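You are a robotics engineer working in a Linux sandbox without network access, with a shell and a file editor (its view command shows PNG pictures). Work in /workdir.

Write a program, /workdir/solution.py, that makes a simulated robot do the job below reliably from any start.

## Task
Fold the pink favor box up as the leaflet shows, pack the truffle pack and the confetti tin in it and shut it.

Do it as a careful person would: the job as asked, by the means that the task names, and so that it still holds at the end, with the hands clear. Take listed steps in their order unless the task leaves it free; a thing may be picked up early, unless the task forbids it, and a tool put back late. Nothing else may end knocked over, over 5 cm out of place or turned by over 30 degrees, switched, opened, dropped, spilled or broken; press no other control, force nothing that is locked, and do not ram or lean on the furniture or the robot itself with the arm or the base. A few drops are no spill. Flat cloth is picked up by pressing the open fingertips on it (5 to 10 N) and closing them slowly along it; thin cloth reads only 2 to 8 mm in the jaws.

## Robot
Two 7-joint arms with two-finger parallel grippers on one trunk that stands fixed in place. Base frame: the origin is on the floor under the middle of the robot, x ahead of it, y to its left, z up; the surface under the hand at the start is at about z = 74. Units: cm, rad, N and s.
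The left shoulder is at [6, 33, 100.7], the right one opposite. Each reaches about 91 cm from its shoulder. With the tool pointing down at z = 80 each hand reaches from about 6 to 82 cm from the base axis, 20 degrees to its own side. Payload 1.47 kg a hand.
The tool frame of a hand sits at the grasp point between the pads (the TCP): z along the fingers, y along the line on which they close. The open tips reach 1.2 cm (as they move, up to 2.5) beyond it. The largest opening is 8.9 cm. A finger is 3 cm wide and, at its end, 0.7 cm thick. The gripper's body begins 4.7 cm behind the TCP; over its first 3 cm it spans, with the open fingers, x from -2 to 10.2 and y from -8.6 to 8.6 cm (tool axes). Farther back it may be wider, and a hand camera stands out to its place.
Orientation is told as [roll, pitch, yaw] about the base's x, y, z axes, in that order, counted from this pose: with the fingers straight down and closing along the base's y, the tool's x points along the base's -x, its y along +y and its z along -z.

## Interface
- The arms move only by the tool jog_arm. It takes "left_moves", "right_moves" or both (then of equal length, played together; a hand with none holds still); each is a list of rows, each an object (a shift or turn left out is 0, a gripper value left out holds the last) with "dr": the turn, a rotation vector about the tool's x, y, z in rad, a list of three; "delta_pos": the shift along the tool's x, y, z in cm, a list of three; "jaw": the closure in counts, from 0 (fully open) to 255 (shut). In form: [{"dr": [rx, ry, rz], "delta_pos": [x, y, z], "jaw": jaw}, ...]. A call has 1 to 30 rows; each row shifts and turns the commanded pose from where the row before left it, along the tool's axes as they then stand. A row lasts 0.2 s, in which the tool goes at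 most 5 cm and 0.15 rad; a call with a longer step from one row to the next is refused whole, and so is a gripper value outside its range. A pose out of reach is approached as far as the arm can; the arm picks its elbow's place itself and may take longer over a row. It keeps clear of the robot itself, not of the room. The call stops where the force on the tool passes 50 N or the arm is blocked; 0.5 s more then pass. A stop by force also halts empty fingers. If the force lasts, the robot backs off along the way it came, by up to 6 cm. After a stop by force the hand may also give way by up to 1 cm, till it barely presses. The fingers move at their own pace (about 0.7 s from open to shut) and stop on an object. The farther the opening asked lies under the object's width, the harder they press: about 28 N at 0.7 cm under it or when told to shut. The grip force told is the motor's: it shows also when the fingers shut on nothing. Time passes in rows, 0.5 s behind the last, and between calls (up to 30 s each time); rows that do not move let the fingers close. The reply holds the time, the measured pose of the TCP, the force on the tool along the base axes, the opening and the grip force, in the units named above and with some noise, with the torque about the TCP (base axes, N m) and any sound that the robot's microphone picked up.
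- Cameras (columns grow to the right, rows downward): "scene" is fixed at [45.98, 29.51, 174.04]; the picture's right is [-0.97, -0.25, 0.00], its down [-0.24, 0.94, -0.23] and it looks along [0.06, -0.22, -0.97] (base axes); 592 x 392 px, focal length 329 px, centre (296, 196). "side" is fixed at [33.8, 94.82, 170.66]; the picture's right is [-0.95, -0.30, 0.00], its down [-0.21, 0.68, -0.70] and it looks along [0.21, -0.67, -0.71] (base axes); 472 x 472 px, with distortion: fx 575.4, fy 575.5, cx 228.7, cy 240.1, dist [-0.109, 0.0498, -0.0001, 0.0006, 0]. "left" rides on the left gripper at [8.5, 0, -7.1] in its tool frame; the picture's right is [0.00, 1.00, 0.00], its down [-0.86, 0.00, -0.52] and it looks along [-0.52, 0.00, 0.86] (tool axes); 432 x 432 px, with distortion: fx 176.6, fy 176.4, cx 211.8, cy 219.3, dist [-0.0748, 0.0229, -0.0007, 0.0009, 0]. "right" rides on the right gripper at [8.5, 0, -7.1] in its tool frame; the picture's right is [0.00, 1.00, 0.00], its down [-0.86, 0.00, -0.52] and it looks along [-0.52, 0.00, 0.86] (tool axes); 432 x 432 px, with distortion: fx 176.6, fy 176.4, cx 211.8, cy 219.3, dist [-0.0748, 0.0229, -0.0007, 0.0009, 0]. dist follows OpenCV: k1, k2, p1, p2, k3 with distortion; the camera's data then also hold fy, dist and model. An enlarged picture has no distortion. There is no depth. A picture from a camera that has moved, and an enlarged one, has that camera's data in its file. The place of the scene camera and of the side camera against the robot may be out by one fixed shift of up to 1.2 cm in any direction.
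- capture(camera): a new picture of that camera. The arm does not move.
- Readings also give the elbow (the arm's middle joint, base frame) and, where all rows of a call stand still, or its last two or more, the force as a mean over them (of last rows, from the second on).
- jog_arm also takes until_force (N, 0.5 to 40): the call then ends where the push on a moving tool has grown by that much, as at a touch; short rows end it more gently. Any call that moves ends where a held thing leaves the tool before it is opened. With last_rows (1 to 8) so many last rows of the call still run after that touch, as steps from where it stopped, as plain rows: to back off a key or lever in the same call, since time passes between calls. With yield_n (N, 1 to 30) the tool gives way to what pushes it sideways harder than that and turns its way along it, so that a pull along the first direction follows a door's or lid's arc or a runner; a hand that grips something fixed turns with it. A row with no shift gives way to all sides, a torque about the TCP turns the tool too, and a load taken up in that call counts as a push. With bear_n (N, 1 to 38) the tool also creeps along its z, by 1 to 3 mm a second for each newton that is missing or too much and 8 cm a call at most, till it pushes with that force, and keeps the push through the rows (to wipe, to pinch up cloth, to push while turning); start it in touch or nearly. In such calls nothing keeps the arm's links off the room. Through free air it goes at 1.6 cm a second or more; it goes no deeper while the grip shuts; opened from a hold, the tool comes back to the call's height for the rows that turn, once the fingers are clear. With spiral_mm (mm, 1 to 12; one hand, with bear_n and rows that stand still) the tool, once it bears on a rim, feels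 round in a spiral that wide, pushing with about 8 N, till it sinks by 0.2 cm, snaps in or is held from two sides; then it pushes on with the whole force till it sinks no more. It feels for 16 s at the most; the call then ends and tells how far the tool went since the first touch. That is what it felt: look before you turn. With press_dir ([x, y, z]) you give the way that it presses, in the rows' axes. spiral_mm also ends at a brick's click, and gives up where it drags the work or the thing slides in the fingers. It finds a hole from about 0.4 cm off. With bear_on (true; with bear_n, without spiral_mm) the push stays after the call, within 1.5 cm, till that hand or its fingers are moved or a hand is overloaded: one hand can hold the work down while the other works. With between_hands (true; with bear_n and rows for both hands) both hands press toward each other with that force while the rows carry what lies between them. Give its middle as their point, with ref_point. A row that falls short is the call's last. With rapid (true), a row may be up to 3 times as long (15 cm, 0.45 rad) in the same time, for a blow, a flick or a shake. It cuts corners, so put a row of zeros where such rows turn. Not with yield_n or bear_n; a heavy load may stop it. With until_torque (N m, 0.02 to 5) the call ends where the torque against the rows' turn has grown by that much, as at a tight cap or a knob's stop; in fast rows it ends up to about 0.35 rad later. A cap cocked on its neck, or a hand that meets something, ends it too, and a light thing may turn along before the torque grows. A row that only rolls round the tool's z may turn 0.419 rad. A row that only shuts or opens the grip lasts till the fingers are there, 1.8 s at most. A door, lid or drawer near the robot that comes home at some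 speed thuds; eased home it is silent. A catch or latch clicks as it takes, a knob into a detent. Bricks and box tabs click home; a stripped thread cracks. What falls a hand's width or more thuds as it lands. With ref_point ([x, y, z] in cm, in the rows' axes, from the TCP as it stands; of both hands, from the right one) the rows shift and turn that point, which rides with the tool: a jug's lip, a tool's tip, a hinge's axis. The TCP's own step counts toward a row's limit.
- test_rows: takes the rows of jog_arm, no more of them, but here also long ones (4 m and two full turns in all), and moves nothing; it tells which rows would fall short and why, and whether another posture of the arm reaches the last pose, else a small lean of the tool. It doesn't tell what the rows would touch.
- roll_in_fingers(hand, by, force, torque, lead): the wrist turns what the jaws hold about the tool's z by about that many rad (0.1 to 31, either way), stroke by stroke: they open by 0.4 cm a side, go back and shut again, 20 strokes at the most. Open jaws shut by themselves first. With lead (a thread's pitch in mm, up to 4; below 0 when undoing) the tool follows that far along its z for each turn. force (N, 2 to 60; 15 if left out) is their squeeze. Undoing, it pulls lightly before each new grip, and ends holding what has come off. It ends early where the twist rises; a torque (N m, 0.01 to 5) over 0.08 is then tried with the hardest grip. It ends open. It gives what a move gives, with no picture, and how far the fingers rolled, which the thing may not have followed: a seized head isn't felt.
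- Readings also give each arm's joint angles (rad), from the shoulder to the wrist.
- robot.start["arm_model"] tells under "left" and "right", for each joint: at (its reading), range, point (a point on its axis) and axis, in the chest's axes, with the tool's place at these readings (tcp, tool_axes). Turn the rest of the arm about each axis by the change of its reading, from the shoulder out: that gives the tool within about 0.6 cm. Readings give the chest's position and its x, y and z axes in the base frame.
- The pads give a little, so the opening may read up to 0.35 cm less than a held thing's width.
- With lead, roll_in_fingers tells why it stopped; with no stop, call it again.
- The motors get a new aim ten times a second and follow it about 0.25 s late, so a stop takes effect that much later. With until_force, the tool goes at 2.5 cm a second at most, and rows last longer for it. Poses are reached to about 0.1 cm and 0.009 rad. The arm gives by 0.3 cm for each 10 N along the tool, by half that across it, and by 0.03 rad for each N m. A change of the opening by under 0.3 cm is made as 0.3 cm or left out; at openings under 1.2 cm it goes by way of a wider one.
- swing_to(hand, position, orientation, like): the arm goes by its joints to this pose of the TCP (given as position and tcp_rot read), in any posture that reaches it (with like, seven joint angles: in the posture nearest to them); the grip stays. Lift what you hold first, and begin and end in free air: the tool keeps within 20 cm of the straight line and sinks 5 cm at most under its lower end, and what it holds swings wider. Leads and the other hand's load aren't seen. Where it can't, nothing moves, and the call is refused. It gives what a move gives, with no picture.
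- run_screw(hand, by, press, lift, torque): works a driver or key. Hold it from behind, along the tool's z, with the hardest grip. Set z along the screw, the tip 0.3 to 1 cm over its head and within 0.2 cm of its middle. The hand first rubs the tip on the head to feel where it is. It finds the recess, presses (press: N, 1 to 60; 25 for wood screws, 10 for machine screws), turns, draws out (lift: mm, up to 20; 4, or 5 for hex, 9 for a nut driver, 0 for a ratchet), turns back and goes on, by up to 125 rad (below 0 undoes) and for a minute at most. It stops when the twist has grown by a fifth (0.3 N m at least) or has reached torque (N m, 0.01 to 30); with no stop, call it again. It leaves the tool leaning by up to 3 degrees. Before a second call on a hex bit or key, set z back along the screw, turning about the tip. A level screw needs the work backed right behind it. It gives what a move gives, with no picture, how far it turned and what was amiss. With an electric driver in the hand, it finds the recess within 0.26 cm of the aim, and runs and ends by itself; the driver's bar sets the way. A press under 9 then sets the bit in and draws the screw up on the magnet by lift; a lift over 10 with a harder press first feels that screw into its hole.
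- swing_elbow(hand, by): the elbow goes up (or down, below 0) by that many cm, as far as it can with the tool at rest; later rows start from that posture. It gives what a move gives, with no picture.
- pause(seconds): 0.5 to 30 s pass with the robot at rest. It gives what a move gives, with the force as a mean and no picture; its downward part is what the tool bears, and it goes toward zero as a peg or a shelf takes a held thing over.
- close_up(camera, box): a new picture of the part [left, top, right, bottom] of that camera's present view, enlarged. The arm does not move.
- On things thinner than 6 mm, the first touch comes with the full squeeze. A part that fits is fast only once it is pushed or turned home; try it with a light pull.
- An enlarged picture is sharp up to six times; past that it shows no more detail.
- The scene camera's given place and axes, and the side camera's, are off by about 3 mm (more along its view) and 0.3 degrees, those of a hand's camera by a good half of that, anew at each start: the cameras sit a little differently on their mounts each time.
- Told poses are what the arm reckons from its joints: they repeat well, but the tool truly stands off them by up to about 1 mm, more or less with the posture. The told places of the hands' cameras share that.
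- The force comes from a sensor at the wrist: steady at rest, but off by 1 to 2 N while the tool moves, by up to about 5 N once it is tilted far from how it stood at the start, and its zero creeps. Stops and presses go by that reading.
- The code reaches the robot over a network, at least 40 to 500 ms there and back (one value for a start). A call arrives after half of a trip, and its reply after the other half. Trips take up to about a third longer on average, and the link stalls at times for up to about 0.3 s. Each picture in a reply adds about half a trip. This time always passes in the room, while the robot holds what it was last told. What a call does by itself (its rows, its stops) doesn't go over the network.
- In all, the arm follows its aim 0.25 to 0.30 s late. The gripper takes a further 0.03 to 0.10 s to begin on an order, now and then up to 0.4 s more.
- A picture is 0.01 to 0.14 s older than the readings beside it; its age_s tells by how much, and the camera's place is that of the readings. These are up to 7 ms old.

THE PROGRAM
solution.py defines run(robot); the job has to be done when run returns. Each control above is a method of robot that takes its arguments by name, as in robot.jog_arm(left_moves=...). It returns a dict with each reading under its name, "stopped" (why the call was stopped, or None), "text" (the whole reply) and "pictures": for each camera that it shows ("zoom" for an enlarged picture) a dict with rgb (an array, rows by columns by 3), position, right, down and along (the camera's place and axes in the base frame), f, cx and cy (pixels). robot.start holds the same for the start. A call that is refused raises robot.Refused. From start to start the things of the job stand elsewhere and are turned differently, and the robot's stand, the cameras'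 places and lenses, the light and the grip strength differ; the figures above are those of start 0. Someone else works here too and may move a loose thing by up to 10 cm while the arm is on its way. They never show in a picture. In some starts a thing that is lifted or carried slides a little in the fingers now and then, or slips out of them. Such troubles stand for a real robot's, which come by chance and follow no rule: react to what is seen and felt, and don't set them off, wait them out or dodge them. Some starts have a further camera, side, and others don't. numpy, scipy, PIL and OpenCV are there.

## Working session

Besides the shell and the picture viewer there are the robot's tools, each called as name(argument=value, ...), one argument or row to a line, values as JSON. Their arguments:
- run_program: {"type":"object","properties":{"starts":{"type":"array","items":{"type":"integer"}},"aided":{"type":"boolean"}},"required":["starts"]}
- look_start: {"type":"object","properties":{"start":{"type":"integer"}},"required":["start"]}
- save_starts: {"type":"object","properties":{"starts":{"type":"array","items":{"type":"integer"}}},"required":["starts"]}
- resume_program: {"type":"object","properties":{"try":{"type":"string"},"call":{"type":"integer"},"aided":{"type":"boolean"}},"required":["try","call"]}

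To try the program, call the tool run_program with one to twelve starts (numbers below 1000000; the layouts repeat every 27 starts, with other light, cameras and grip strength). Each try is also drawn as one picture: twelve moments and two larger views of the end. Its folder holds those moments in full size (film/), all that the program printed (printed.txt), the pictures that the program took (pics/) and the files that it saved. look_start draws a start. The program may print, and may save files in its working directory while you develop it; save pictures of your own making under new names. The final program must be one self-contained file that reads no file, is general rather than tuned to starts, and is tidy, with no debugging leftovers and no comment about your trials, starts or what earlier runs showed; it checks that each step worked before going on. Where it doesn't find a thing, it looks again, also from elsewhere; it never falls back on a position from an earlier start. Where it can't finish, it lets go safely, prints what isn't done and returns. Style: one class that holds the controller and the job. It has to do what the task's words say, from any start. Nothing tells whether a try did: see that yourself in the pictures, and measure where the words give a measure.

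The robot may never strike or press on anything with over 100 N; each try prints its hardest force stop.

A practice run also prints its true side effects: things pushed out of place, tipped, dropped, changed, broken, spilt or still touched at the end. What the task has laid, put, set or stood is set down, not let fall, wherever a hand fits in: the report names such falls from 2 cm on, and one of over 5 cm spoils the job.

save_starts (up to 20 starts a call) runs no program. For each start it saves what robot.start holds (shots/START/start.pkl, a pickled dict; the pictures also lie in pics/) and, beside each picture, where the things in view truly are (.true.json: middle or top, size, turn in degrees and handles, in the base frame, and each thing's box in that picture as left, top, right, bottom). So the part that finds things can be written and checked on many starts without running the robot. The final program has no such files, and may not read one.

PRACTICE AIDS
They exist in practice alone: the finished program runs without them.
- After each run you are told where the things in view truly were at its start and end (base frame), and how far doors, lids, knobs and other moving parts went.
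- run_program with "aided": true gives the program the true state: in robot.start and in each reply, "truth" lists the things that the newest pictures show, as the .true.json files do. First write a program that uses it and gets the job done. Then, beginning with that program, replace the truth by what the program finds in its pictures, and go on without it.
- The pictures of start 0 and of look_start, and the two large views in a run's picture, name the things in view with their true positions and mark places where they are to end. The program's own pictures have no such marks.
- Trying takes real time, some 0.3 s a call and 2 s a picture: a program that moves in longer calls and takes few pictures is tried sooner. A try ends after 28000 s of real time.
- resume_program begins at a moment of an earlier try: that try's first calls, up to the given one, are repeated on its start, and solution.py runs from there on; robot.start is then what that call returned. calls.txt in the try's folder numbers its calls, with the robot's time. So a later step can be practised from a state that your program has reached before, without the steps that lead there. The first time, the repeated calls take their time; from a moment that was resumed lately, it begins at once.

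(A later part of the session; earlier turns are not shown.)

run_program(
  starts=[51,25,26,31,33,44],
  aided=false,
)

```text
start 51: the program ran to its end; ended at 1254 s after 686 calls; force stops 0; side effects: none; picture: runs/071_start51/film.png
truly, at the start (base frame, cm): pink favor box middle [62.0, -5.1, 74.1], turned 7.0 degrees; truffle pack middle [70.7, -26.8, 74.9], turned 14.0 degrees; pink favor box inside top [62.0, -4.9, 74.3], turned 7.0 degrees; confetti tin middle [53.6, 30.2, 74.9], turned 70.0 degrees; pink favor box lid flap middle [58.6, 21.7, 74.1], turned to -0.0 degrees (shut 90.0, open 0.0); coupe glass middle [59.0, -36.6, 78.4], turned -90.0 degrees; pink favor box lid middle [59.7, 13.3, 74.1], turned to -0.0 degrees (shut 90.0, open 0.0); pink favor box inner wall middle [63.9, -20.8, 74.1], turned to -0.0 degrees (shut 90.0, open 0.0); pink favor box wall top middle [63.5, -17.7, 74.1], turned to -0.0 degrees (shut 90.0, open 0.0); pink favor box left front ear middle [51.7, -15.7, 74.1], turned to -0.0 degrees (shut 90.0, open 0.0); pink favor box front wall middle [63.2, -14.6, 74.1], turned to -0.0 degrees (shut 90.0, open 0.0); pink favor box left lid wing middle [49.4, 12.3, 74.1], turned to 0.0 degrees (shut 90.0, open 0.0); pink favor box right lid wing middle [69.9, 14.8, 74.1], turned to 0.0 degrees (shut 90.0, open 0.0); coupe glass middle [74.3, -36.2, 78.4], turned -90.0 degrees; coupe glass middle [66.9, -43.1, 78.4], turned -90.0 degrees; pink favor box back wall middle [60.8, 4.3, 74.1], turned to -0.0 degrees (shut 90.0, open 0.0)
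truly, at the end (base frame, cm): pink favor box middle [53.6, 1.5, 74.1], turned 1.0 degrees; truffle pack middle [53.5, 4.8, 75.2], turned 1.0 degrees; pink favor box inside top [53.6, 1.7, 74.3], turned 1.0 degrees; confetti tin middle [53.5, -0.9, 75.2], turned -19.0 degrees; coupe glass middle [51.0, -53.3, 78.4], turned -90.0 degrees; coupe glass middle [56.5, -46.5, 78.4], turned -90.0 degrees; coupe glass middle [59.0, -36.6, 78.4], turned -90.0 degrees
truly, parts that move: pink favor box lid flap turns from 90 (shut) to 0 (open) degrees: -0 at the start, -0.1 to 117.8 on the way, 88 at the end; pink favor box lid turns from 90 (shut) to 0 (open) degrees: -0 at the start, -0.3 to 91.8 on the way, 91.8 at the end; pink favor box inner wall turns from 90 (shut) to 0 (open) degrees: -0 at the start, -0 to 109.5 on the way, 97.8 at the end; pink favor box wall top turns from 90 (shut) to 0 (open) degrees: -0 at the start, -0.1 to 97 on the way, 81.4 at the end; pink favor box left front ear turns from 90 (shut) to 0 (open) degrees: -0 at the start, -21.6 to 145.5 on the way, 89.6 at the end; pink favor box front wall turns from 90 (shut) to 0 (open) degrees: -0 at the start, -0 to 91 on the way, 89.6 at the end; pink favor box left lid wing turns from 90 (shut) to 0 (open) degrees: 0 at the start, 0 to 157.3 on the way, 93.1 at the end; pink favor box right lid wing turns from 90 (shut) to 0 (open) degrees: 0 at the start, 0 to 159 on the way, 92.7 at the end
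Trouble: the flap does not give
The box is folded, packed and shut.

start 25: the program ran to its end; ended at 1072 s after 577 calls; force stops 0; side effects: none; picture: runs/071_start25/film.png
truly, at the start (base frame, cm): pink favor box middle [50.4, -12.9, 74.1], turned 21.0 degrees; truffle pack middle [43.0, -36.3, 74.9], turned 176.0 degrees; pink favor box inside top [50.3, -12.8, 74.3], turned 21.0 degrees; confetti tin middle [62.5, 26.3, 74.9], turned 49.0 degrees; pink favor box lid middle [43.7, 4.3, 74.1], turned to -0.0 degrees (shut 90.0, open 0.0); pink favor box lid flap middle [40.6, 12.3, 74.1], turned to -0.0 degrees (shut 90.0, open 0.0); pink favor box right lid wing middle [53.2, 8.3, 74.1], turned to 0.0 degrees (shut 90.0, open 0.0); pink favor box back wall middle [46.9, -4.1, 74.1], turned to -0.0 degrees (shut 90.0, open 0.0); pink favor box left lid wing middle [34.0, 0.9, 74.1], turned to 0.0 degrees (shut 90.0, open 0.0); pink favor box right back ear middle [57.7, -0.2, 74.1], turned to 0.0 degrees (shut 90.0, open 0.0); coupe glass middle [49.1, -46.7, 78.4], turned -90.0 degrees; pink favor box left front ear middle [43.0, -25.7, 74.1], turned to -0.0 degrees (shut 90.0, open 0.0); pink favor box left back ear middle [36.3, -8.5, 74.1], turned to 0.0 degrees (shut 90.0, open 0.0); pink favor box inner wall middle [56.1, -27.7, 74.1], turned to -0.0 degrees (shut 90.0, open 0.0); pink favor box wall top middle [55.0, -24.8, 74.1], turned to -0.0 degrees (shut 90.0, open 0.0); pink favor box left side middle [39.6, -17.1, 74.1], turned to -0.0 degrees (shut 90.0, open 0.0)
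truly, at the end (base frame, cm): pink favor box middle [50.4, -0.1, 74.1], turned 0.0 degrees; truffle pack middle [50.4, 3.2, 75.2], turned 180.0 degrees; pink favor box inside top [50.4, 0.1, 74.3], turned 0.0 degrees; confetti tin middle [50.6, -2.3, 75.2], turned -44.0 degrees; coupe glass middle [41.0, -63.3, 78.4], turned -90.0 degrees; coupe glass middle [46.5, -56.5, 78.4], turned -90.0 degrees; coupe glass middle [49.1, -46.7, 78.4], turned -90.0 degrees; coupe glass middle [56.9, -53.1, 78.4], turned -90.0 degrees
truly, parts that move: pink favor box lid turns from 90 (shut) to 0 (open) degrees: -0 at the start, -0.1 to 90.8 on the way, 90.8 at the end; pink favor box lid flap turns from 90 (shut) to 0 (open) degrees: -0 at the start, -0 to 118.7 on the way, 88.9 at the end; pink favor box right lid wing turns from 90 (shut) to 0 (open) degrees: 0 at the start, 0 to 158.3 on the way, 93.2 at the end; pink favor box back wall turns from 90 (shut) to 0 (open) degrees: -0 at the start, -0.1 to 90.4 on the way, 87.7 at the end; pink favor box left lid wing turns from 90 (shut) to 0 (open) degrees: 0 at the start, 0 to 157.5 on the way, 93 at the end; pink favor box right back ear turns from 90 (shut) to 0 (open) degrees: 0 at the start, -24.3 to 144.5 on the way, 89.7 at the end; pink favor box left front ear turns from 90 (shut) to 0 (open) degrees: -0 at the start, -27.9 to 143.6 on the way, 89.6 at the end; pink favor box left back ear turns from 90 (shut) to 0 (open) degrees: 0 at the start, -27.9 to 144.1 on the way, 89.7 at the end
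The box is folded, packed and shut.

start 26: the program ran to its end; ended at 994 s after 553 calls; force stops 0; side effects: none; picture: runs/071_start26/film.png
truly, at the start (base frame, cm): pink favor box middle [57.9, -6.7, 74.1], turned 23.0 degrees; truffle pack middle [48.8, -28.5, 74.9], turned 174.0 degrees; pink favor box inside top [57.8, -6.5, 74.3], turned 23.0 degrees; confetti tin middle [52.4, 32.3, 74.9], turned 20.0 degrees; coupe glass middle [54.1, -41.7, 78.4], turned -90.0 degrees; coupe glass middle [69.3, -41.2, 78.4], turned -90.0 degrees; pink favor box inner wall middle [64.1, -21.3, 74.1], turned to -0.0 degrees (shut 90.0, open 0.0); coupe glass middle [61.9, -48.1, 78.4], turned -90.0 degrees; pink favor box left front ear middle [50.9, -19.7, 74.1], turned to -0.0 degrees (shut 90.0, open 0.0); pink favor box wall top middle [62.9, -18.4, 74.1], turned to -0.0 degrees (shut 90.0, open 0.0); pink favor box front wall middle [61.6, -15.5, 74.1], turned to -0.0 degrees (shut 90.0, open 0.0); coupe glass middle [51.5, -51.5, 78.4], turned -90.0 degrees; coupe glass middle [72.1, -51.1, 78.4], turned -90.0 degrees; pink favor box left side middle [47.3, -11.2, 74.1], turned to -0.0 degrees (shut 90.0, open 0.0); pink favor box lid flap middle [47.4, 18.2, 74.1], turned to -0.0 degrees (shut 90.0, open 0.0); pink favor box right front ear middle [72.1, -10.7, 74.1], turned to -0.0 degrees (shut 90.0, open 0.0)
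truly, at the end (base frame, cm): pink favor box middle [54.5, 3.8, 74.2], turned -1.0 degrees; truffle pack middle [48.8, -28.5, 74.9], turned 174.0 degrees; pink favor box inside top [54.5, 4.0, 74.3], turned -1.0 degrees; confetti tin middle [68.3, 34.9, 74.9], turned 20.0 degrees; coupe glass middle [46.0, -58.3, 78.4], turned -90.0 degrees; coupe glass middle [51.5, -51.5, 78.4], turned -90.0 degrees; coupe glass middle [54.1, -41.7, 78.4], turned -90.0 degrees; coupe glass middle [61.9, -48.1, 78.4], turned -90.0 degrees
truly, parts that move: pink favor box inner wall turns from 90 (shut) to 0 (open) degrees: -0 at the start, -0 to 120.1 on the way, 69.9 at the end; pink favor box left front ear turns from 90 (shut) to 0 (open) degrees: -0 at the start, -9.4 to 144.8 on the way, 79.7 at the end; pink favor box wall top turns from 90 (shut) to 0 (open) degrees: -0 at the start, -0.1 to 59.5 on the way, 32.7 at the end; pink favor box front wall turns from 90 (shut) to 0 (open) degrees: -0 at the start, -0 to 91.4 on the way, 41 at the end; pink favor box left side turns from 90 (shut) to 0 (open) degrees: -0 at the start, -0 to 139.3 on the way, 83.6 at the end; pink favor box lid flap turns from 90 (shut) to 0 (open) degrees: -0 at the start, -0 to -0 on the way, 0 at the end; pink favor box right front ear turns from 90 (shut) to 0 (open) degrees: -0 at the start, -24.6 to 142.8 on the way, 81 at the end; pink favor box left back ear turns from 90 (shut) to 0 (open) degrees: 0 at the start, -9.3 to 146.1 on the way, 82.3 at the end
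Trouble: the fingers missed the front wall
Trouble: the fingers missed the front wall
Trouble: the fingers missed the front wall
Trouble: the fingers missed the front wall
Not done: its tabs; the back wall, wings and flap; packing the truffle pack; packing the confetti tin; shutting

start 31: the program ran to its end; ended at 1110 s after 571 calls; force stops 0; side effects: none; picture: runs/071_start31/film.png
truly, at the start (base frame, cm): pink favor box middle [61.8, -3.2, 74.1], turned 34.0 degrees; truffle pack middle [60.6, -29.9, 74.9], turned 143.0 degrees; pink favor box inside top [61.7, -3.1, 74.3], turned 34.0 degrees; confetti tin middle [76.3, 23.5, 74.9], turned -12.0 degrees; pink favor box left side middle [52.3, -9.7, 74.1], turned to 0.0 degrees (shut 90.0, open 0.0); pink favor box left front ear middle [57.6, -17.4, 74.1], turned to -0.0 degrees (shut 90.0, open 0.0); pink favor box left back ear middle [47.1, -2.1, 74.1], turned to 0.0 degrees (shut 90.0, open 0.0); coupe glass middle [64.1, -41.6, 78.4], turned -90.0 degrees; pink favor box left lid wing middle [42.7, 6.5, 74.1], turned to 0.0 degrees (shut 90.0, open 0.0); pink favor box front wall middle [67.2, -11.1, 74.1], turned to -0.0 degrees (shut 90.0, open 0.0); pink favor box wall top middle [69.0, -13.7, 74.1], turned to -0.0 degrees (shut 90.0, open 0.0); pink favor box inner wall middle [70.8, -16.3, 74.1], turned to -0.0 degrees (shut 90.0, open 0.0); pink favor box back wall middle [56.4, 4.6, 74.1], turned to -0.0 degrees (shut 90.0, open 0.0); coupe glass middle [61.5, -51.5, 78.4], turned -90.0 degrees
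truly, at the end (base frame, cm): pink favor box middle [57.4, 0.7, 74.1], turned 4.0 degrees; truffle pack middle [57.0, 3.9, 75.2], turned -176.0 degrees; pink favor box inside top [57.4, 0.8, 74.3], turned 4.0 degrees; confetti tin middle [57.6, -1.5, 75.2], turned -98.0 degrees; coupe glass middle [56.0, -58.3, 78.4], turned -90.0 degrees; coupe glass middle [61.5, -51.5, 78.4], turned -90.0 degrees
truly, parts that move: pink favor box left side turns from 90 (shut) to 0 (open) degrees: 0 at the start, -0.1 to 146.7 on the way, 89.2 at the end; pink favor box left front ear turns from 90 (shut) to 0 (open) degrees: -0 at the start, -27.9 to 143.6 on the way, 89.6 at the end; pink favor box left back ear turns from 90 (shut) to 0 (open) degrees: 0 at the start, -27.9 to 144.5 on the way, 89.7 at the end; pink favor box left lid wing turns from 90 (shut) to 0 (open) degrees: 0 at the start, -1.5 to 162.7 on the way, 96.5 at the end; pink favor box front wall turns from 90 (shut) to 0 (open) degrees: -0 at the start, -0 to 91.1 on the way, 89.6 at the end; pink favor box wall top turns from 90 (shut) to 0 (open) degrees: -0 at the start, -0.1 to 97 on the way, 81.2 at the end; pink favor box inner wall turns from 90 (shut) to 0 (open) degrees: -0 at the start, -0 to 110 on the way, 98 at the end; pink favor box back wall turns from 90 (shut) to 0 (open) degrees: -0 at the start, -0.1 to 90.5 on the way, 87.8 at the end
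The box is folded, packed and shut.

start 33: the program ran to its end; ended at 959 s after 512 calls; force stops 0; side effects: none; picture: runs/071_start33/film.png
truly, at the start (base frame, cm): pink favor box middle [57.6, -2.4, 74.1], turned 172.0 degrees; truffle pack middle [76.7, -31.5, 74.9], turned -16.0 degrees; pink favor box inside top [57.6, -2.6, 74.3], turned 172.0 degrees; confetti tin middle [57.3, 31.6, 74.9], turned 30.0 degrees; pink favor box right front ear middle [47.5, 8.3, 74.1], turned to -0.0 degrees (shut 90.0, open 0.0); pink favor box inner wall middle [59.8, 13.3, 74.1], turned to -0.0 degrees (shut 90.0, open 0.0); pink favor box wall top middle [59.4, 10.1, 74.1], turned to -0.0 degrees (shut 90.0, open 0.0); coupe glass middle [51.0, -63.3, 78.4], turned -90.0 degrees; pink favor box front wall middle [58.9, 7.0, 74.1], turned to -0.0 degrees (shut 90.0, open 0.0); coupe glass middle [56.5, -56.5, 78.4], turned -90.0 degrees; pink favor box right side middle [46.2, -0.8, 74.1], turned to -0.0 degrees (shut 90.0, open 0.0); pink favor box left front ear middle [70.3, 5.1, 74.1], turned to -0.0 degrees (shut 90.0, open 0.0); coupe glass middle [59.1, -46.6, 78.4], turned -90.0 degrees; pink favor box right back ear middle [44.9, -10.0, 74.1], turned to 0.0 degrees (shut 90.0, open 0.0); pink favor box left side middle [69.0, -4.1, 74.1], turned to -0.0 degrees (shut 90.0, open 0.0); coupe glass middle [66.9, -53.1, 78.4], turned -90.0 degrees
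truly, at the end (base frame, cm): pink favor box middle [51.8, -1.3, 74.2], turned 180.0 degrees; truffle pack middle [76.7, -31.5, 74.9], turned -16.0 degrees; pink favor box inside top [51.8, -1.4, 74.3], turned 180.0 degrees; confetti tin middle [57.3, 31.6, 74.9], turned 30.0 degrees; coupe glass middle [51.0, -63.3, 78.4], turned -90.0 degrees; coupe glass middle [56.5, -56.5, 78.4], turned -90.0 degrees; coupe glass middle [59.1, -46.6, 78.4], turned -90.0 degrees
truly, parts that move: pink favor box right front ear turns from 90 (shut) to 0 (open) degrees: -0 at the start, -26.1 to 143.7 on the way, 81.8 at the end; pink favor box inner wall turns from 90 (shut) to 0 (open) degrees: -0 at the start, -0 to 119.6 on the way, 65.3 at the end; pink favor box wall top turns from 90 (shut) to 0 (open) degrees: -0 at the start, -0.1 to 60 on the way, 32.4 at the end; pink favor box front wall turns from 90 (shut) to 0 (open) degrees: -0 at the start, -0 to 91.1 on the way, 42.1 at the end; pink favor box right side turns from 90 (shut) to 0 (open) degrees: -0 at the start, -0.1 to 146.1 on the way, 85.6 at the end; pink favor box left front ear turns from 90 (shut) to 0 (open) degrees: -0 at the start, -17.6 to 143.7 on the way, 80.7 at the end; pink favor box right back ear turns from 90 (shut) to 0 (open) degrees: 0 at the start, -27.3 to 144.4 on the way, 81.7 at the end; pink favor box left side turns from 90 (shut) to 0 (open) degrees: -0 at the start, -0 to 142.5 on the way, 84.6 at the end
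Trouble: the fingers missed the front wall
Trouble: the fingers missed the front wall
Trouble: the fingers missed the front wall
Trouble: the fingers missed the front wall
Not done: its tabs; the back wall, wings and flap; packing the truffle pack; packing the confetti tin; shutting

start 44: the program ran to its end; ended at 979 s after 546 calls; force stops 0; side effects: none; picture: runs/071_start44/film.png
truly, at the start (base frame, cm): pink favor box middle [64.0, -14.9, 74.1], turned -3.0 degrees; truffle pack middle [62.8, -39.7, 74.9], turned 158.0 degrees; pink favor box inside top [64.0, -14.8, 74.3], turned -3.0 degrees; confetti tin middle [61.2, 20.1, 74.9], turned 177.0 degrees; pink favor box left front ear middle [51.9, -23.5, 74.1], turned to -0.0 degrees (shut 90.0, open 0.0); pink favor box left lid wing middle [54.7, 4.4, 74.1], turned to 0.0 degrees (shut 90.0, open 0.0); pink favor box left back ear middle [53.0, -5.1, 74.1], turned to 0.0 degrees (shut 90.0, open 0.0); pink favor box left side middle [52.5, -14.3, 74.1], turned to -0.0 degrees (shut 90.0, open 0.0); pink favor box wall top middle [63.2, -27.6, 74.1], turned to -0.0 degrees (shut 90.0, open 0.0); pink favor box inner wall middle [63.1, -30.8, 74.1], turned to -0.0 degrees (shut 90.0, open 0.0); pink favor box front wall middle [63.4, -24.5, 74.1], turned to -0.0 degrees (shut 90.0, open 0.0); pink favor box lid middle [65.0, 3.6, 74.1], turned to -0.0 degrees (shut 90.0, open 0.0); pink favor box lid flap middle [65.5, 12.1, 74.1], turned to -0.0 degrees (shut 90.0, open 0.0); pink favor box back wall middle [64.5, -5.4, 74.1], turned to -0.0 degrees (shut 90.0, open 0.0); coupe glass middle [64.1, -51.6, 78.4], turned -90.0 degrees; pink favor box right front ear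 middle [74.9, -24.8, 74.1], turned to -0.0 degrees (shut 90.0, open 0.0)
truly, at the end (base frame, cm): pink favor box middle [55.9, 4.5, 74.2], turned 0.0 degrees; truffle pack middle [62.8, -39.7, 74.9], turned 158.0 degrees; pink favor box inside top [55.9, 4.7, 74.3], turned 0.0 degrees; confetti tin middle [76.1, 25.1, 74.9], turned 177.0 degrees; coupe glass middle [56.0, -68.3, 78.4], turned -90.0 degrees
truly, parts that move: pink favor box left front ear turns from 90 (shut) to 0 (open) degrees: -0 at the start, -26.7 to 142.2 on the way, 80.5 at the end; pink favor box left lid wing turns from 90 (shut) to 0 (open) degrees: 0 at the start, 0 to 0 on the way, 0 at the end; pink favor box left back ear turns from 90 (shut) to 0 (open) degrees: 0 at the start, -26.7 to 145 on the way, 81.6 at the end; pink favor box left side turns from 90 (shut) to 0 (open) degrees: -0 at the start, -1.8 to 145.9 on the way, 84.6 at the end; pink favor box wall top turns from 90 (shut) to 0 (open) degrees: -0 at the start, -0.1 to 59.8 on the way, 31.7 at the end; pink favor box inner wall turns from 90 (shut) to 0 (open) degrees: -0 at the start, -0 to 119.8 on the way, 66 at the end; pink favor box front wall turns from 90 (shut) to 0 (open) degrees: -0 at the start, -0 to 91.4 on the way, 41.7 at the end; pink favor box lid turns from 90 (shut) to 0 (open) degrees: -0 at the start, -0.4 to 0.4 on the way, 0 at the end
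Trouble: the fingers missed the front wall
Trouble: the fingers missed the front wall
Trouble: the fingers missed the front wall
Trouble: the fingers missed the front wall
Not done: its tabs; the back wall, wings and flap; packing the truffle pack; packing the confetti tin; shutting
```

```bash
cd /workdir && ls runs | tail -20 && cat src/job.py
```

```text
064_start3
064_start5
064_start7
065_start15
065_start16
065_start18
065_start19
065_start22
065_start23
066_start23
067_start23
068_start23
069_start23
070_start23
071_start25
071_start26
071_start31
071_start33
071_start44
071_start51

    # Moving the items

    def room(self, clearance, waypoint):
        """How far the gripper's low parts keep from the other things on the table."""
        position, rotation, width = waypoint
        points = position + (HULL + HULL_SPREAD * width / 2 + tip_reach(width) * UP) @ rotation.T
        column, row = cells(points[points[:, 2] < self.table + TALL]).T
        return ndimage.map_coordinates(clearance, [row, column], order=0, mode='nearest').min(initial=10.0)

    def overlap(self, waypoint):
        """How far the box's edges reach into the space that the fingers take on their way to a waypoint."""
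        position, rotation, width = waypoint
        x, y, z = ((self.surface() - position) @ rotation).T
        depth = np.minimum(tip_reach(width) - z, 4.5)
        return np.minimum(width / 2 + 1 + 0.7 * depth - np.abs(y), 2.4 - np.abs(x))[depth > 0.6].max(initial=0.0)

    def within_reach(self, hand, waypoint):
        position, rotation, _ = waypoint
        wrist = self.wrist(hand, position, rotation)[:2]
        return np.linalg.norm(wrist) < REACH and unit(wrist) @ unit(rotation[:2, 0]) > -0.8

    def grip(self, middle, yaw, grasp, height, width):
        """Waypoint for a grasp of an item that lies at this base-frame place and height, the camera toward its yaw."""
        along, lean = grasp
        camera = self.azimuth(yaw)
        point = self.local(np.array([*middle, self.table + height])) + along * heading(camera)
        depth = max(0.9 - 0.01 * abs(lean), 0.25 + 1.6 * abs(np.sin(np.radians(lean))))
        return self.place(point + depth * UP, stance(camera, camera + 180, lean), width)

    def best_grasp(self, hand, name):
        """The camera's azimuth, and the offset and lean, that leave the gripper room and are least awkward."""
        (middle, yaw), clearance, options = self.items[name], self.clearance(), []
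        grasps = [(0.0, lean) for lean in (0, 15)]
        if name == TRUFFLE:
            grasps += [(-way * 3.5, way * lean) for way in (1, -1) for lean in (-15, 0, 15, 30)]
        for camera in yaw + np.array((0, 180) if name == TRUFFLE else (0, -45, 45, -90, 90)):
            for grasp in grasps:
                waypoint = self.grip(middle, camera, grasp, self.ground(middle), ITEMS[name][1] + 1.4)
                awkward = 0.7 * abs(np.sign(grasp[0])) + 0.008 * abs(grasp[1] - 12) - 0.05 * heading(camera)[0]
                if self.within_reach(hand, waypoint):
                    room = min(self.room(clearance, waypoint), 1.8 - self.overlap(waypoint))
                    options.append((room - awkward, camera, grasp))
        if not options or max(options)[0] < -1.5:
            raise RuntimeError(f'the {name} cannot be reached')
        return max(options)[1:]

    def take(self, hand, name, camera, grasp):
        middle, width = self.items[name][0], ITEMS[name][1]
        height = self.ground(middle)
        self.travel(hand, self.grip(middle, camera, grasp, height, width + 1.4))
        self.move({hand: self.grip(middle, camera, grasp, height + 3.0, width + 1.4)}, step=2.5)
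        self.wait(0.5)
        picture = self.picture(hand)
        seen, now, _ = self.spot(picture, name, height)
        *aside, above = picture['position'] - (*middle, self.table + height)
        if seen and np.linalg.norm(now - middle) > 0.6 + 1.5 * np.linalg.norm(aside) / above:
            self.items[name][0] = now
            raise RuntimeError(f'the {name} has moved')
        if self.move({hand: self.grip(middle, camera, grasp, height, width + 1.4)}, step=0.4, until_force=4):
            raise RuntimeError(f'the fingers met something beside the {name}')
        for squeeze in (0.25, 0.6):
            self.move({hand: self.shifted(hand, width=width - squeeze)}, step=0.3)
            self.wait(0.5)
            if self.holds(hand, name, 3.5):
                return
        raise RuntimeError(f'the {name} is not in the fingers')

    def holds(self, hand, name, force=1.5):
        return self.reading[hand + '_grip_force'] > force and abs(self.opening(hand) - ITEMS[name][1]) < 0.7

    def carry(self, hand, name, camera, grasp, middle, yaw):
        """Take the held item to a place, no higher than need be, and set it down unless something stands there."""
        width, start, height = self.width[hand], self.items[name][0], self.ground(middle)
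        yaw = camera + (yaw - camera + 180) % 360 - 180
        way = list(zip(np.linspace(start, middle, 12), np.linspace(camera, yaw, 12)))
        clearance = self.clearance()
        rooms = [self.room(clearance, self.grip(*place, grasp, 1.0, width)) for place in way]
        others = [np.c_[self.items[other][0][None], self.table + 2] for other in self.items if other != name]
        points = np.concatenate([self.surface(), *others])
        beside = np.min([np.linalg.norm(points[:, :2] - place, axis=1) for place, _ in way], 0) < 9
        lift = points[beside, 2].max(initial=self.table) - self.table + 1.2
        lift = max(lift, TALL * (min(rooms) < min(rooms[0], 1) - 0.2))
        try:
            self.move({hand: self.grip(start, camera, grasp, lift, width)}, step=1.0, carrying=True)
            self.move({hand: [self.grip(*place, grasp, lift, width) for place in way]}, step=2.5, carrying=True)
        finally:
            self.items[name][0] = self.world(self.aimed_tip(hand))[:2]
        if not self.holds(hand, name):
            raise RuntimeError(f'the {name} has slipped')
        self.items[name] = [np.array(middle), yaw]
        self.move({hand: self.grip(middle, yaw, grasp, height - 0.5, width)}, step=0.4, carrying=True, until_force=3)
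        if self.aimed_tip(hand)[2] > height + 4:
            return False
        self.move({hand: self.shifted(hand, width=ITEMS[name][1] + 1.0)}, step=0.3)
        self.wait(0.5)
        self.move({hand: self.shifted(hand, 2.5 * UP)}, step=1.0)
        self.rise(hand)
        return True

    def bring(self, hand, name, camera, grasp, middle, yaw):
        """Take an item and set it down at a place; if that is blocked, put it back."""
        self.take(hand, name, camera, grasp)
        start = self.items[name][0]
        if not self.carry(hand, name, camera, grasp, middle, yaw):
            self.carry(hand, name, self.items[name][1], grasp, start, camera)
            raise RuntimeError(f'the place for the {name} is blocked')

    def park(self, name, *zones):
        """Put an item on the nearest free spot that lies outside the first of these zones that leaves one."""
        hand = self.find(name)
        camera, grasp = self.best_grasp(hand, name)
        clearance, length = self.clearance(), ITEMS[name][0] - ITEMS[name][1]
        others = np.any([~self.bare, *(self.patch(other, 5.0) for other in self.items if other != name)], 0)
        for zone in zones:
            space = ndimage.minimum_filter1d(spaced(others | zone), int(length * MAP_SCALE) + 1, axis=0)
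            spots = MAP_CORNER + np.argwhere(space[::4, ::4] > ITEMS[name][1] / 2 + 1.2) * 4 / MAP_SCALE
            for spot in spots[np.argsort(np.linalg.norm(spots - self.items[name][0], axis=1))]:
                waypoints = [self.grip(spot, 0.0, way, 0.0, ITEMS[name][1] + 1.4) for way in (grasp, (0.0, 15))]
                if all(self.within_reach(hand, w) and self.room(clearance, w) > 1.8 for w in waypoints):
                    return self.bring(hand, name, camera, grasp, spot, 0.0)
        raise RuntimeError(f'there is no room for the {name}')

    # Laying the blank out

    def best_pose(self):
        """Square to the robot, in reach, with room for the hands; the near side wholly on the table or well off it."""
        yaw = 90 - 90 * self.mirror
        x = self.edge + 16.6 if self.edge + 16.6 < FARTHEST else min(self.edge + 9.8, FARTHEST)
        clearance = self.clearance()

        def cost(y):
            air = self.zone((x, y, yaw), [rectangle(-7, 11, -33.5, 45)])
            beyond = y + (32.5 if self.mirror > 0 else 22.5) - self.end
            return abs(y) + 10 * max(-clearance[air].min(), 0) + 10 * max(beyond, 0)
        return np.array([x, min(np.arange(-15.0, 15.1), key=cost), yaw])

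    def lack(self):
        """The shift and turn that would bring the blank to its best pose."""
        lack = self.best_pose() - self.box
        return np.array([*lack[:2], (lack[2] + 180) % 360 - 180])

    @staticmethod
    def zone(pose, outlines):
        return painted([cells(outline @ box_axes(pose[2]).T + (*pose[:2], 0)) for outline in outlines]) > 0

    def lay_out(self):
        """Bring the blank to its best pose, and the items out of its way and the hands'."""
        flat = [outline for _, outline, _ in PANELS.values()]
        self.survey()
        for _ in range(10):
            lack = self.lack()
            there = np.all(np.abs(lack) < (0.7, 1.2, 2.5))
            sweep = spaced(np.any([self.zone(self.box + t * lack, flat) for t in np.linspace(0, 1.1, 9)], 0)) < 1.5
            work = spaced(self.zone(self.box + lack, [*flat, rectangle(-1, 1, 29, 33)])) < 3.5
            for name in ITEMS:
                if (self.patch(name) & (work if there else sweep)).any():
                    self.park(name, sweep | (spaced(work) < 1), sweep)
            if there:
                return self.calibrate()
            self.locate(self.nearer_hand())
            self.drag(lack * min(1.15, 11 / np.linalg.norm(lack * (1, 1, 0.25))))
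            self.stand_by(self.fore)
            self.chart(self.locate(self.aft))
        raise RuntimeError('the blank would not slide into place')

    def drag(self, by):
        """Slide and turn the blank under the fingertips of both hands."""
        spots = {self.fore: (np.array([-1.0, -9.0, 0]), stance(-60, -140, 15)),
                 self.aft: (np.array([-1.0, 17.0, 0]), stance(60, 140, 15))}
        for hand, (spot, attitude) in spots.items():
            self.travel(hand, self.place(spot, attitude))
        self.move({hand: self.place(spot + 1.6 * UP, attitude) for hand, (spot, attitude) in spots.items()})
        wishes = {hand: self.force(hand) + 8 * UP for hand in spots}
        self.move({hand: self.place(spot + 0.3 * UP, attitude) for hand, (spot, attitude) in spots.items()}, step=0.4)
        self.steer(wishes)
        spots = {hand: (self.aimed_tip(hand), attitude) for hand, (_, attitude) in spots.items()}
        paths, start = {hand: [] for hand in spots}, self.box
        for t in np.linspace(0, 1, 7)[1:]:
            self.set_frame(start + t * by)
            for hand, (spot, attitude) in spots.items():
                paths[hand].append(self.place(spot, attitude))
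        self.move(paths, step=1.0)
        self.move({hand: self.shifted(hand, 0.8 * UP) for hand in spots}, step=0.3)
        self.move({hand: self.shifted(hand, (TRAVEL - 1) * UP) for hand in spots})
        self.set_frame(start + 0.85 * by)

    def calibrate(self):
        """Learn how the hands' cameras sit from views of the flat blank with the wrists turned different ways."""
        pictures = []
        for hand, other in ((self.aft, self.fore), (self.fore, self.aft)):
            self.stand_by(other)
            pictures += [self.look(hand, (0, 4), 30, camera, 0.0) for camera in (-70, 0, 70)]
        if self.fit(pictures, calibrate=True) < 0.55:
            raise RuntimeError('the blank has moved')

    # Folding

    def hold(self, hand, spot, toward, lean=50, force=25, height=0.0):
        """Press the shut fingertips on a spot, the hand leant out of the way."""
        attitude = stance(toward + 180, toward, lean)
        spot = np.array([*spot, height])
        self.travel(hand, self.place(spot + 5 * heading(toward), attitude))
        self.move({hand: self.place(spot + 9 * UP + 2.5 * heading(toward), attitude)})
        if self.move({hand: self.place(spot + (1.4 + 1.6 * np.sin(np.radians(lean))) * UP, attitude)}, until_force=9):
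            raise RuntimeError('something is in the way of the fingers')
        free = self.force(hand)
        if not self.move({hand: self.place(spot - 0.5 * UP, attitude)}, step=0.25, until_force=3):
            raise RuntimeError('the fingers found nothing to press on')
        self.touch[hand] = self.shifted(hand, 0.3 * UP)
        self.steer({hand: free + force * UP}, give=0.05)

    def unhold(self, hand):
        self.move({hand: self.touch.pop(hand)}, step=0.3)
        self.move({hand: self.shifted(hand, 0.6 * UP)}, step=0.3)
        self.rise(hand)

    def hook(self, hand, hinge, azimuth, length, camera, curl, narrow=False):
        """Carry a flat panel's edge up by friction on a pad; once it stays off the table, take it again from below.

        Where the pad feels no edge, the panel may stand ajar already: the finger then sweeps up from under it.
        Ends at 26 degrees, and gives the makers of further waypoints: by place, and along the arc."""
        out = heading(azimuth)
        overhangs = self.world(hinge + length * out)[0] < self.edge - 1.0
        low, width, lean = (-0.15, 4.3, 8) if narrow else (-0.9, OPEN, 12) if overhangs else (-0.15, OPEN, 2.5)
        directions = np.array([out] if overhangs else [out, UP])

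        def at(radius, height, tilt=0.0):
            attitude = turn('x', -tilt) @ stance(camera, azimuth, lean)
            return self.place(hinge + radius * out + height * UP, attitude, width, out)

        def arc(degrees, inward=0.0, tilt=0.0):
            radius, a = start @ out - curl * min(degrees / 26, 1.0) - inward, np.radians(degrees)
            return at(radius * np.cos(a), start[2] * np.cos(a) + radius * np.sin(a), tilt)
        self.travel(hand, at(length + 0.8, 0))
        raised = False
        for _ in range(4):
            self.move({hand: at(length + 0.8, 0.8)})
            free = self.force(hand)
            self.move({hand: [at(length + 0.8, low), at(length - 0.15, low)]}, step=0.25)
            push = (4.8 if raised else 8.0) * out + 2.5 * UP
            self.steer({hand: directions @ (free + push)}, directions, tolerance=1.0, give=0.035)
            start = self.aimed_tip(hand, out) - hinge
            self.move({hand: arc(30 / length)}, step=0.12)
            self.move({hand: [arc(a) for a in np.linspace(30 / length, 26, 5)[1:]]}, step=0.6)
            held = (self.force(hand) - free) @ out > 1.5
            if held and raised:
                return at, arc
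            raised = raised or held
            self.move({hand: at(length + 0.8, length * 0.4)}, step=1.0)
        start = (length - 0.5) * out + 0.45 * UP
        self.move({hand: [at(length + 0.8, 0.45), *(arc(a) for a in np.linspace(0, 26, 7))]}, step=0.5)
        return at, arc

    def crease(self, hand, name):
        """Bend a panel past upright and let it spring back, each time farther, till it rests at the least angle."""
< truncated lines 278-350 >
...)}, step=0.6)
        self.move({hand: [at(a) for a in np.linspace(rest, 148, 23)[1:]]})
        self.wait(3)
        self.move({hand: [*(at(a) for a in np.linspace(148, 80, 12)[1:]), at(80, 2.5), at(80, 2.5, 9)]})

    def fold_ears(self):
        for hand, holder, name, end in ((self.aft, self.fore, 'back', 1), (self.fore, self.aft, 'front', -1)):
            ears = {f'far {name} ear': 1, f'near {name} ear': -1}
            self.stand_by(hand)
            self.hold(holder, (3, -15 * end), -90 * end, lean=35, force=12)
            for attempt in range(3):
                self.locate(hand, [*SIDES, *ears], above=(0, 2 * end))
                todo = [ear for ear in ears if ear not in self.bent or self.folds[ear] < 45]
                if not todo:
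                    break
                if attempt == 2:
                    raise RuntimeError('an ear does not stay in')
                for ear in todo:
                    self.fold_ear(hand, ears[ear], end, min(self.folds[ear], 15 if ear in self.bent else -10))
                    self.folds[ear] = 82.0
                    self.bent.add(ear)
            self.unhold(holder)

    def right_side(self, hand, side):
        """Nudge a side a little past upright, so that it comes to rest as straight as it can."""
        def at(x, height):
            return self.place((side * x, -2.5, height), stance(-90, 90 - 90 * side, 2.5), 4.0, heading(90 - 90 * side))
        self.travel(hand, at(10.6, 4.6))
        self.move({hand: at(10.6, 4.6)})
        self.move({hand: at(8.45, 4.6)}, step=0.4)
        self.wait(4)
        self.move({hand: at(10.4, 4.6)}, step=0.5)

    def roll_front(self, hand):
        """Push the front wall upright, lay the inner wall over it and pinch the two together."""
        inward = heading(90)

        def span(y, height, width, lean, finger=-inward):
            return self.place((0, y, height), stance(0, -90, lean), width, finger)

        def poke(pivot, radius, angle, lean):
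            _, y, z = pivot + radius * ray(180 - angle) + BOARD * ray(270 - angle) + 0.62 * ray(180 + lean)
            return span(y, z, 0.0, lean)
        self.travel(hand, span(-20, 0, 0.0, 45))
        self.move({hand: [span(-20, 7, 0.0, 45), span(-17, 3.2, 0.0, 45)]})
        self.move({hand: [poke((0, -6.67, BOARD), 4.8, a, 55) for a in np.linspace(24, 87, 7)]}, step=0.8)
        over = [poke((0, -6.6, 5.9), 4.0, 98, 40)]
        over += [poke((0, -6.5, 5.95), 4.1, *angles) for angles in ((115, 35), (135, 25), (150, 15), (163, 4))]
        over += [span(-2.7, 7.1, 6.5, 3, inward), span(-2.7, 7.0, 6.5, 27, inward)]
        self.move({hand: over}, step=0.6, twist=0.07)
        self.move({hand: [span(*s) for s in ((-6.95, 4.5, 4.8, 27), (-6.95, 3.6, 4.2, 20), (-6.95, 3.3, 3.7, 12),
                                             (-6.9, 2.4, 2.9, 4), (-6.9, 0.95, 2.7, 0))]}, step=0.5, twist=0.07)
        self.move({hand: self.place((0, -5.9, 1.05), stance(0))}, step=0.6)
        for _ in range(5):
            self.move({hand: self.shifted(hand, (0, -0.15, 0.12))}, step=0.15)
            if self.opening(hand) < 1.2:
                break
        pinched = 0.4 < self.opening(hand) < 1.2
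        self.move({hand: self.place((0, -6.3, 1.5), stance(0), 3.0)}, step=0.6)
        self.move({hand: self.place((0, -6.3, 9.0), stance(0), 3.0)}, step=2)
        if not pinched:
            raise RuntimeError('the inner wall did not come down')

    def fold_front(self):
        fore, aft = self.fore, self.aft
        self.stand_by(fore)
        self.hold(aft, (0, 4.5), 90, lean=58)
        for attempt in range(4):
            self.locate(fore, [*SIDES, 'front', 'inner'], above=(0, -3))
            if self.folds['front'] > 15:
                break
            if attempt == 3:
                raise RuntimeError('the front wall does not lift')
            at, arc = self.hook(fore, np.array([0, -6.67, 0]), -90, 11.78, 0, 0.7)
            self.move({fore: [arc(a) for a in np.linspace(26, 50, 6)[1:]]}, step=0.8)
            self.move({fore: [at(5.0, 8.8), at(2.5, 9.3), at(0.8, 9.3)]}, step=0.8)
            self.move({fore: [at(5.0, 9.0), at(10.5, 7)]}, step=2)
            self.folds.update(front=25.0, rim=15.0, inner=15.0)
        for side in (1, -1):
            self.right_side(fore, side)
        self.roll_front(fore)
        self.folds.update({name: 90.0 for name in PANELS if 'front' in name or name in (*SIDES, 'rim', 'inner')})
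        self.unhold(aft)

    def lock_front(self):
        """Press on the front wall's top till the tabs click into their slots, and pinch it again where they don't."""
        self.stand_by(self.aft)
        for x, force in ((0.0, 20), (4.7, 25), (-4.7, 25)):
            self.locate(self.fore)
            self.hold(self.fore, (x, -6.9), -90, lean=25, force=force, height=5.9)
            self.unhold(self.fore)
            if self.clicks >= 2:
                return
        self.rock_tray(0)
        raise RuntimeError('the tabs have not clicked')

    def rock_tray(self, degrees):
        """Pinch the front wall and rock the tray about the back crease, so that the lid comes to rest off the table."""
        def wall(tilt, width=0.0):
            spin = turn('x', -tilt)
            return self.place(BACK_CREASE + spin @ ((0, -6.33, 2.9) - BACK_CREASE), spin @ stance(0, 180, 20), width)
        self.travel(self.fore, wall(0, 3.0))
        if self.move({self.fore: wall(0, 3.0)}, step=0.5, until_force=5):
            raise RuntimeError('the fingers missed the front wall')
        self.move({self.fore: wall(0)}, step=0.6)
        if self.opening(self.fore) < 0.3:
            raise RuntimeError('the fingers missed the front wall')
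        self.move({self.fore: [wall(degrees * t) for t in 1 - np.abs(np.linspace(-1, 1, 15))]}, step=1.0)
        self.folds['back'] = max(self.folds['back'], degrees / 3)

    def fold_back(self):
        """Raise the back wall with the lid, then lay them down again for the wings and the flap to be bent."""
        fore, aft = self.fore, self.aft

        def chain(angle, side, radius=20.8):
            return self.place(BACK_CREASE + radius * ray(angle) + side * 0.7 * ray(angle + 90),
                              stance(0, 90, 35 if side < 0 else 20))
        self.rock_tray(42)
        self.travel(aft, self.place((0, 33, 0), stance(0, 90, 35)))
        self.move({aft: [self.place((0, 32, 1.2), stance(0, 90, 35)), chain(5, -1)]}, step=2)
        self.move({aft: [chain(a, -1) for a in np.linspace(5, 94, 12)[1:]]}, step=1.5)
        self.move({aft: [chain(a, -1) for a in np.linspace(94, 40, 8)[1:]]}, step=2.5)
        self.move({aft: [chain(40, -1, 27), chain(68, 1, 27), chain(68, 1)]})
        self.move({aft: [chain(a, 1) for a in np.linspace(68, 0, 10)[1:]]}, step=1.5)
        self.folds['back'] = 0.0
        self.bent.add('back')
        self.touch[aft] = self.shifted(aft, 0.3 * UP)
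        self.let_go(fore)

    def fold_lid(self):
        self.stand_by(self.aft)
        self.folds['base'] = 0.0
        self.locate(self.fore, ['back'], above=(0, 8))
        if 'back' not in self.bent:
            self.fold_back()
        self.hold(self.fore, (0, 16.5), -90, lean=35)
        self.folds.update(base=max(self.folds['back'], 8.0), back=0.0)
        self.let_go(self.aft)
        self.locate(self.aft, ['base', 'flap', *WINGS], above=(0, 17))
        for name in ('flap', *WINGS):
            self.crease(self.aft, name)
        self.stand_by(self.aft)
        self.unhold(self.fore)
        self.folds.update(base=0.0, back=self.folds['base'])
        self.locate(self.fore, ['back'], above=(0, 8))
        self.rock_tray(42)
        self.let_go(self.fore)

    # Packing and shutting

    def in_tray(self, name):
        return np.all(np.abs(self.local(np.array([*self.items[name][0], 0]))[:2]) < (8.0, 6.3))

    def pack(self, name):
        """Set an item on its seat; one that ends too near the front wall is rocked toward the back."""
        hand = self.find(name)
        if not self.in_tray(name):
            if self.best_grasp(hand, name)[1][0]:
                self.park(name, spaced(self.zone(self.box, [rectangle(-9, 9, -7, 28)])) < 7)
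            self.locate(hand, ['back'], above=(0, 6))
            hand = self.find(name)
            yaw = self.box[2] + 90 * self.mirror - 90 - (name == TIN) * (90 if hand == 'left' else -90)
            self.bring(hand, name, *self.best_grasp(hand, name), self.world(SEATS[name])[:2], yaw)
        for attempt in range(3):
            seen, *self.items[name] = self.spot(self.locate(hand, ['back'], above=(0, 2)), name, FLOOR)
            if not (seen and self.in_tray(name)):
                raise RuntimeError(f'the {name} is not in the box')
            middle, yaw = self.items[name]
            if attempt == 2 or self.local(footprint(name, yaw) + (*middle, 0))[:, 1].min() > FRONT_LIMITS[name]:
                return
            hand = self.fore
            self.stand_by(self.aft)
            self.rock_tray(42)
            self.let_go(hand)

    def push_lid(self):
        """Push the lid over with the aft hand while the fore hand backs the front wall and then tucks the flap in.

        A lid that is bent already is first pushed at its crease, or its wings would come down on the back ears; it also
        yields more to the hand on the flap."""
        fore, aft = self.fore, self.aft

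        def knee(wall):
            return BACK_CREASE + 5.69 * ray(wall)

        def lid(wall, top, along=10.0, lean=35, sink=0.0):
            return self.against(knee(wall) + along * ray(wall + top), ray(wall + top - 90), stance(0, 90, lean), -sink)

        def flap(top, bend, along=3.4, gap=0.0):
            return self.against(knee(90) + 12.32 * ray(90 + top) + along * ray(90 + top + bend), ray(top + bend),
                                stance(0, -90, 45), gap)

        def stop(gap, height=3.6):
            return self.against(np.array([0, -6.67, height]), ray(180), stance(0, -90, 58), gap)
        self.stand_by(aft)
        self.locate(fore, ['back', 'lid'], above=(0, 8))
        self.travel(fore, stop(3))
        self.move({fore: stop(2)})
        self.move({fore: stop(0)}, step=0.5)
        self.travel(aft, self.place((0, 30, 0), stance(0, 90, 35)))
        self.move({aft: [self.place((0, 28, 1.2), stance(0, 90, 35)), lid(6, 0)]}, step=2)
        if self.folds['lid'] < 25:
            tuck = 120
            rising = [lid(a, 0) for a in np.linspace(6, 88, 10)[1:]]
            bending = [lid(90, 10), lid(90, 20, 8.5, 40), lid(90, 30, 6.5, 40), lid(90, 42, 5, 40), lid(90, 50, 5, 37)]
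        else:
            tuck = 136
            rising = [lid(a, 40, 0.5) for a in np.linspace(33, 90, 8)]
            bending = [lid(90, 52, 2.0), lid(90, 56, 3.5)]
        self.move({aft: rising}, step=1.5)
        self.move({aft: [*bending, lid(90, 58, 5)]}, step=0.8)
        self.move({fore: stop(1)}, step=0.3)
        self.move({fore: [stop(6), stop(6, 13), flap(58, 55, gap=1.0)]}, step=2)
        self.move({fore: [flap(58, 75), flap(58, 95), flap(58, tuck)]}, step=0.5)
        for top, bend, along in ((63, tuck, 3.4), (68, tuck - 1, 3.4), (74, tuck - 2, 2.2)):
            self.move({fore: flap(top, bend, along), aft: lid(90, top, 5, 35, 0.1)}, step=0.3)
        self.move({fore: self.shifted(fore, (0, -2.5, 1))}, step=0.5)
        self.move({fore: self.shifted(fore, (0, -6, 5))})
        self.move({aft: [lid(90, top, 5, 30, 0.15) for top in (84, 90)]}, step=0.3)
        self.move({aft: self.shifted(aft, (0, 0.5, 1.5))}, step=0.3)
        self.folds.update(back=50.0, lid=45.0)
        self.stand_by(fore)

    def is_shut(self, hand):
        pictures = [self.look(hand, (-13, y), 29, lean=35) for y in (5, -3)]
        former = self.box, dict(self.folds)
        self.folds.update({name: 90.0 for name in PANELS}, base=0.0, back=85.0, lid=95.0, flap=85.0)
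        self.fit(pictures, reaches=(2.0, 1.2, 0.8))
        for name in ('back', 'lid'):
            self.gauge(pictures[0], name)
        if self.fit(pictures, ['back', 'lid']) > 0.55 and self.folds['back'] + self.folds['lid'] > 168:
            return True
        self.set_frame(former[0])
        self.folds = former[1]
        return False

    def shut(self):
        if self.folds['lid'] < 25 or not self.is_shut(self.aft):
            self.push_lid()
            if not self.is_shut(self.aft):
                raise RuntimeError('the lid has not stayed shut')
        self.stand_by(self.aft)

    # The job

    def let_go(self, hand):
        """Set down or loosen what the hand has, draw it back along its fingers and take it up."""
        if hand in self.touch:
            return self.unhold(hand)
        if any(self.holds(hand, name) for name in ITEMS):
            self.move({hand: self.shifted(hand, -self.aimed_tip(hand)[2] * UP)}, step=0.4, until_force=3)
        if self.reading[hand + '_grip_force'] > 1.5 and self.opening(hand) > 0.2:
            self.move({hand: self.shifted(hand, width=min(self.opening(hand) + 1.6, OPEN))}, step=0.6)
        if self.aimed_tip(hand)[2] < TRAVEL - 1:
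            self.move({hand: self.shifted(hand, -5 * self.aim[hand][1][:, 2] @ self.axes)}, step=1.0)
            self.rise(hand)

    def unwind(self, hand):
        """Where an arm gets no farther at its joints' limits, turn its last joint back as the hand goes up."""
        angles = np.array(self.reading[hand + '_joint angles'])
        back = Rot.from_rotvec(-0.15 * angles[-1] * self.linkage(hand, angles)[3][-1]).as_matrix()
        position, rotation, width = self.shifted(hand, 3 * UP)
        self.move({hand: (position, back @ rotation, width)}, step=1.0)

    def retreat(self, hand):
        for _ in range(4):
            if self.attempt(self.let_go, hand):
                return self.attempt(self.stand_by, hand)
            self.attempt(self.unwind, hand)

    def attempt(self, action, *arguments):
        try:
            action(*arguments)
            return True
        except (RuntimeError, ValueError, IndexError, self.robot.Refused) as trouble:
            print('Trouble:', trouble)
            return False

    def steps(self):
        return [('laying the blank out', self.lay_out), ('the sides', self.fold_sides), ('the ears', self.fold_ears),
                ('the front wall', self.fold_front), ('its tabs', self.lock_front),
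                ('the back wall, wings and flap', self.fold_lid),
                *((f'packing the {name}', partial(self.pack, name)) for name in ITEMS), ('shutting', self.shut)]

    def run(self):
        steps = self.steps()
        for index, (_, step) in enumerate(steps):
            for _ in range(4):
                if self.attempt(step):
                    break
                for hand in sorted(HANDS, key=self.touch.__contains__):
                    self.retreat(hand)
            else:
                print('Not done:', '; '.join(text for text, _ in steps[index:]))
                return
        print('The box is folded, packed and shut.')
```

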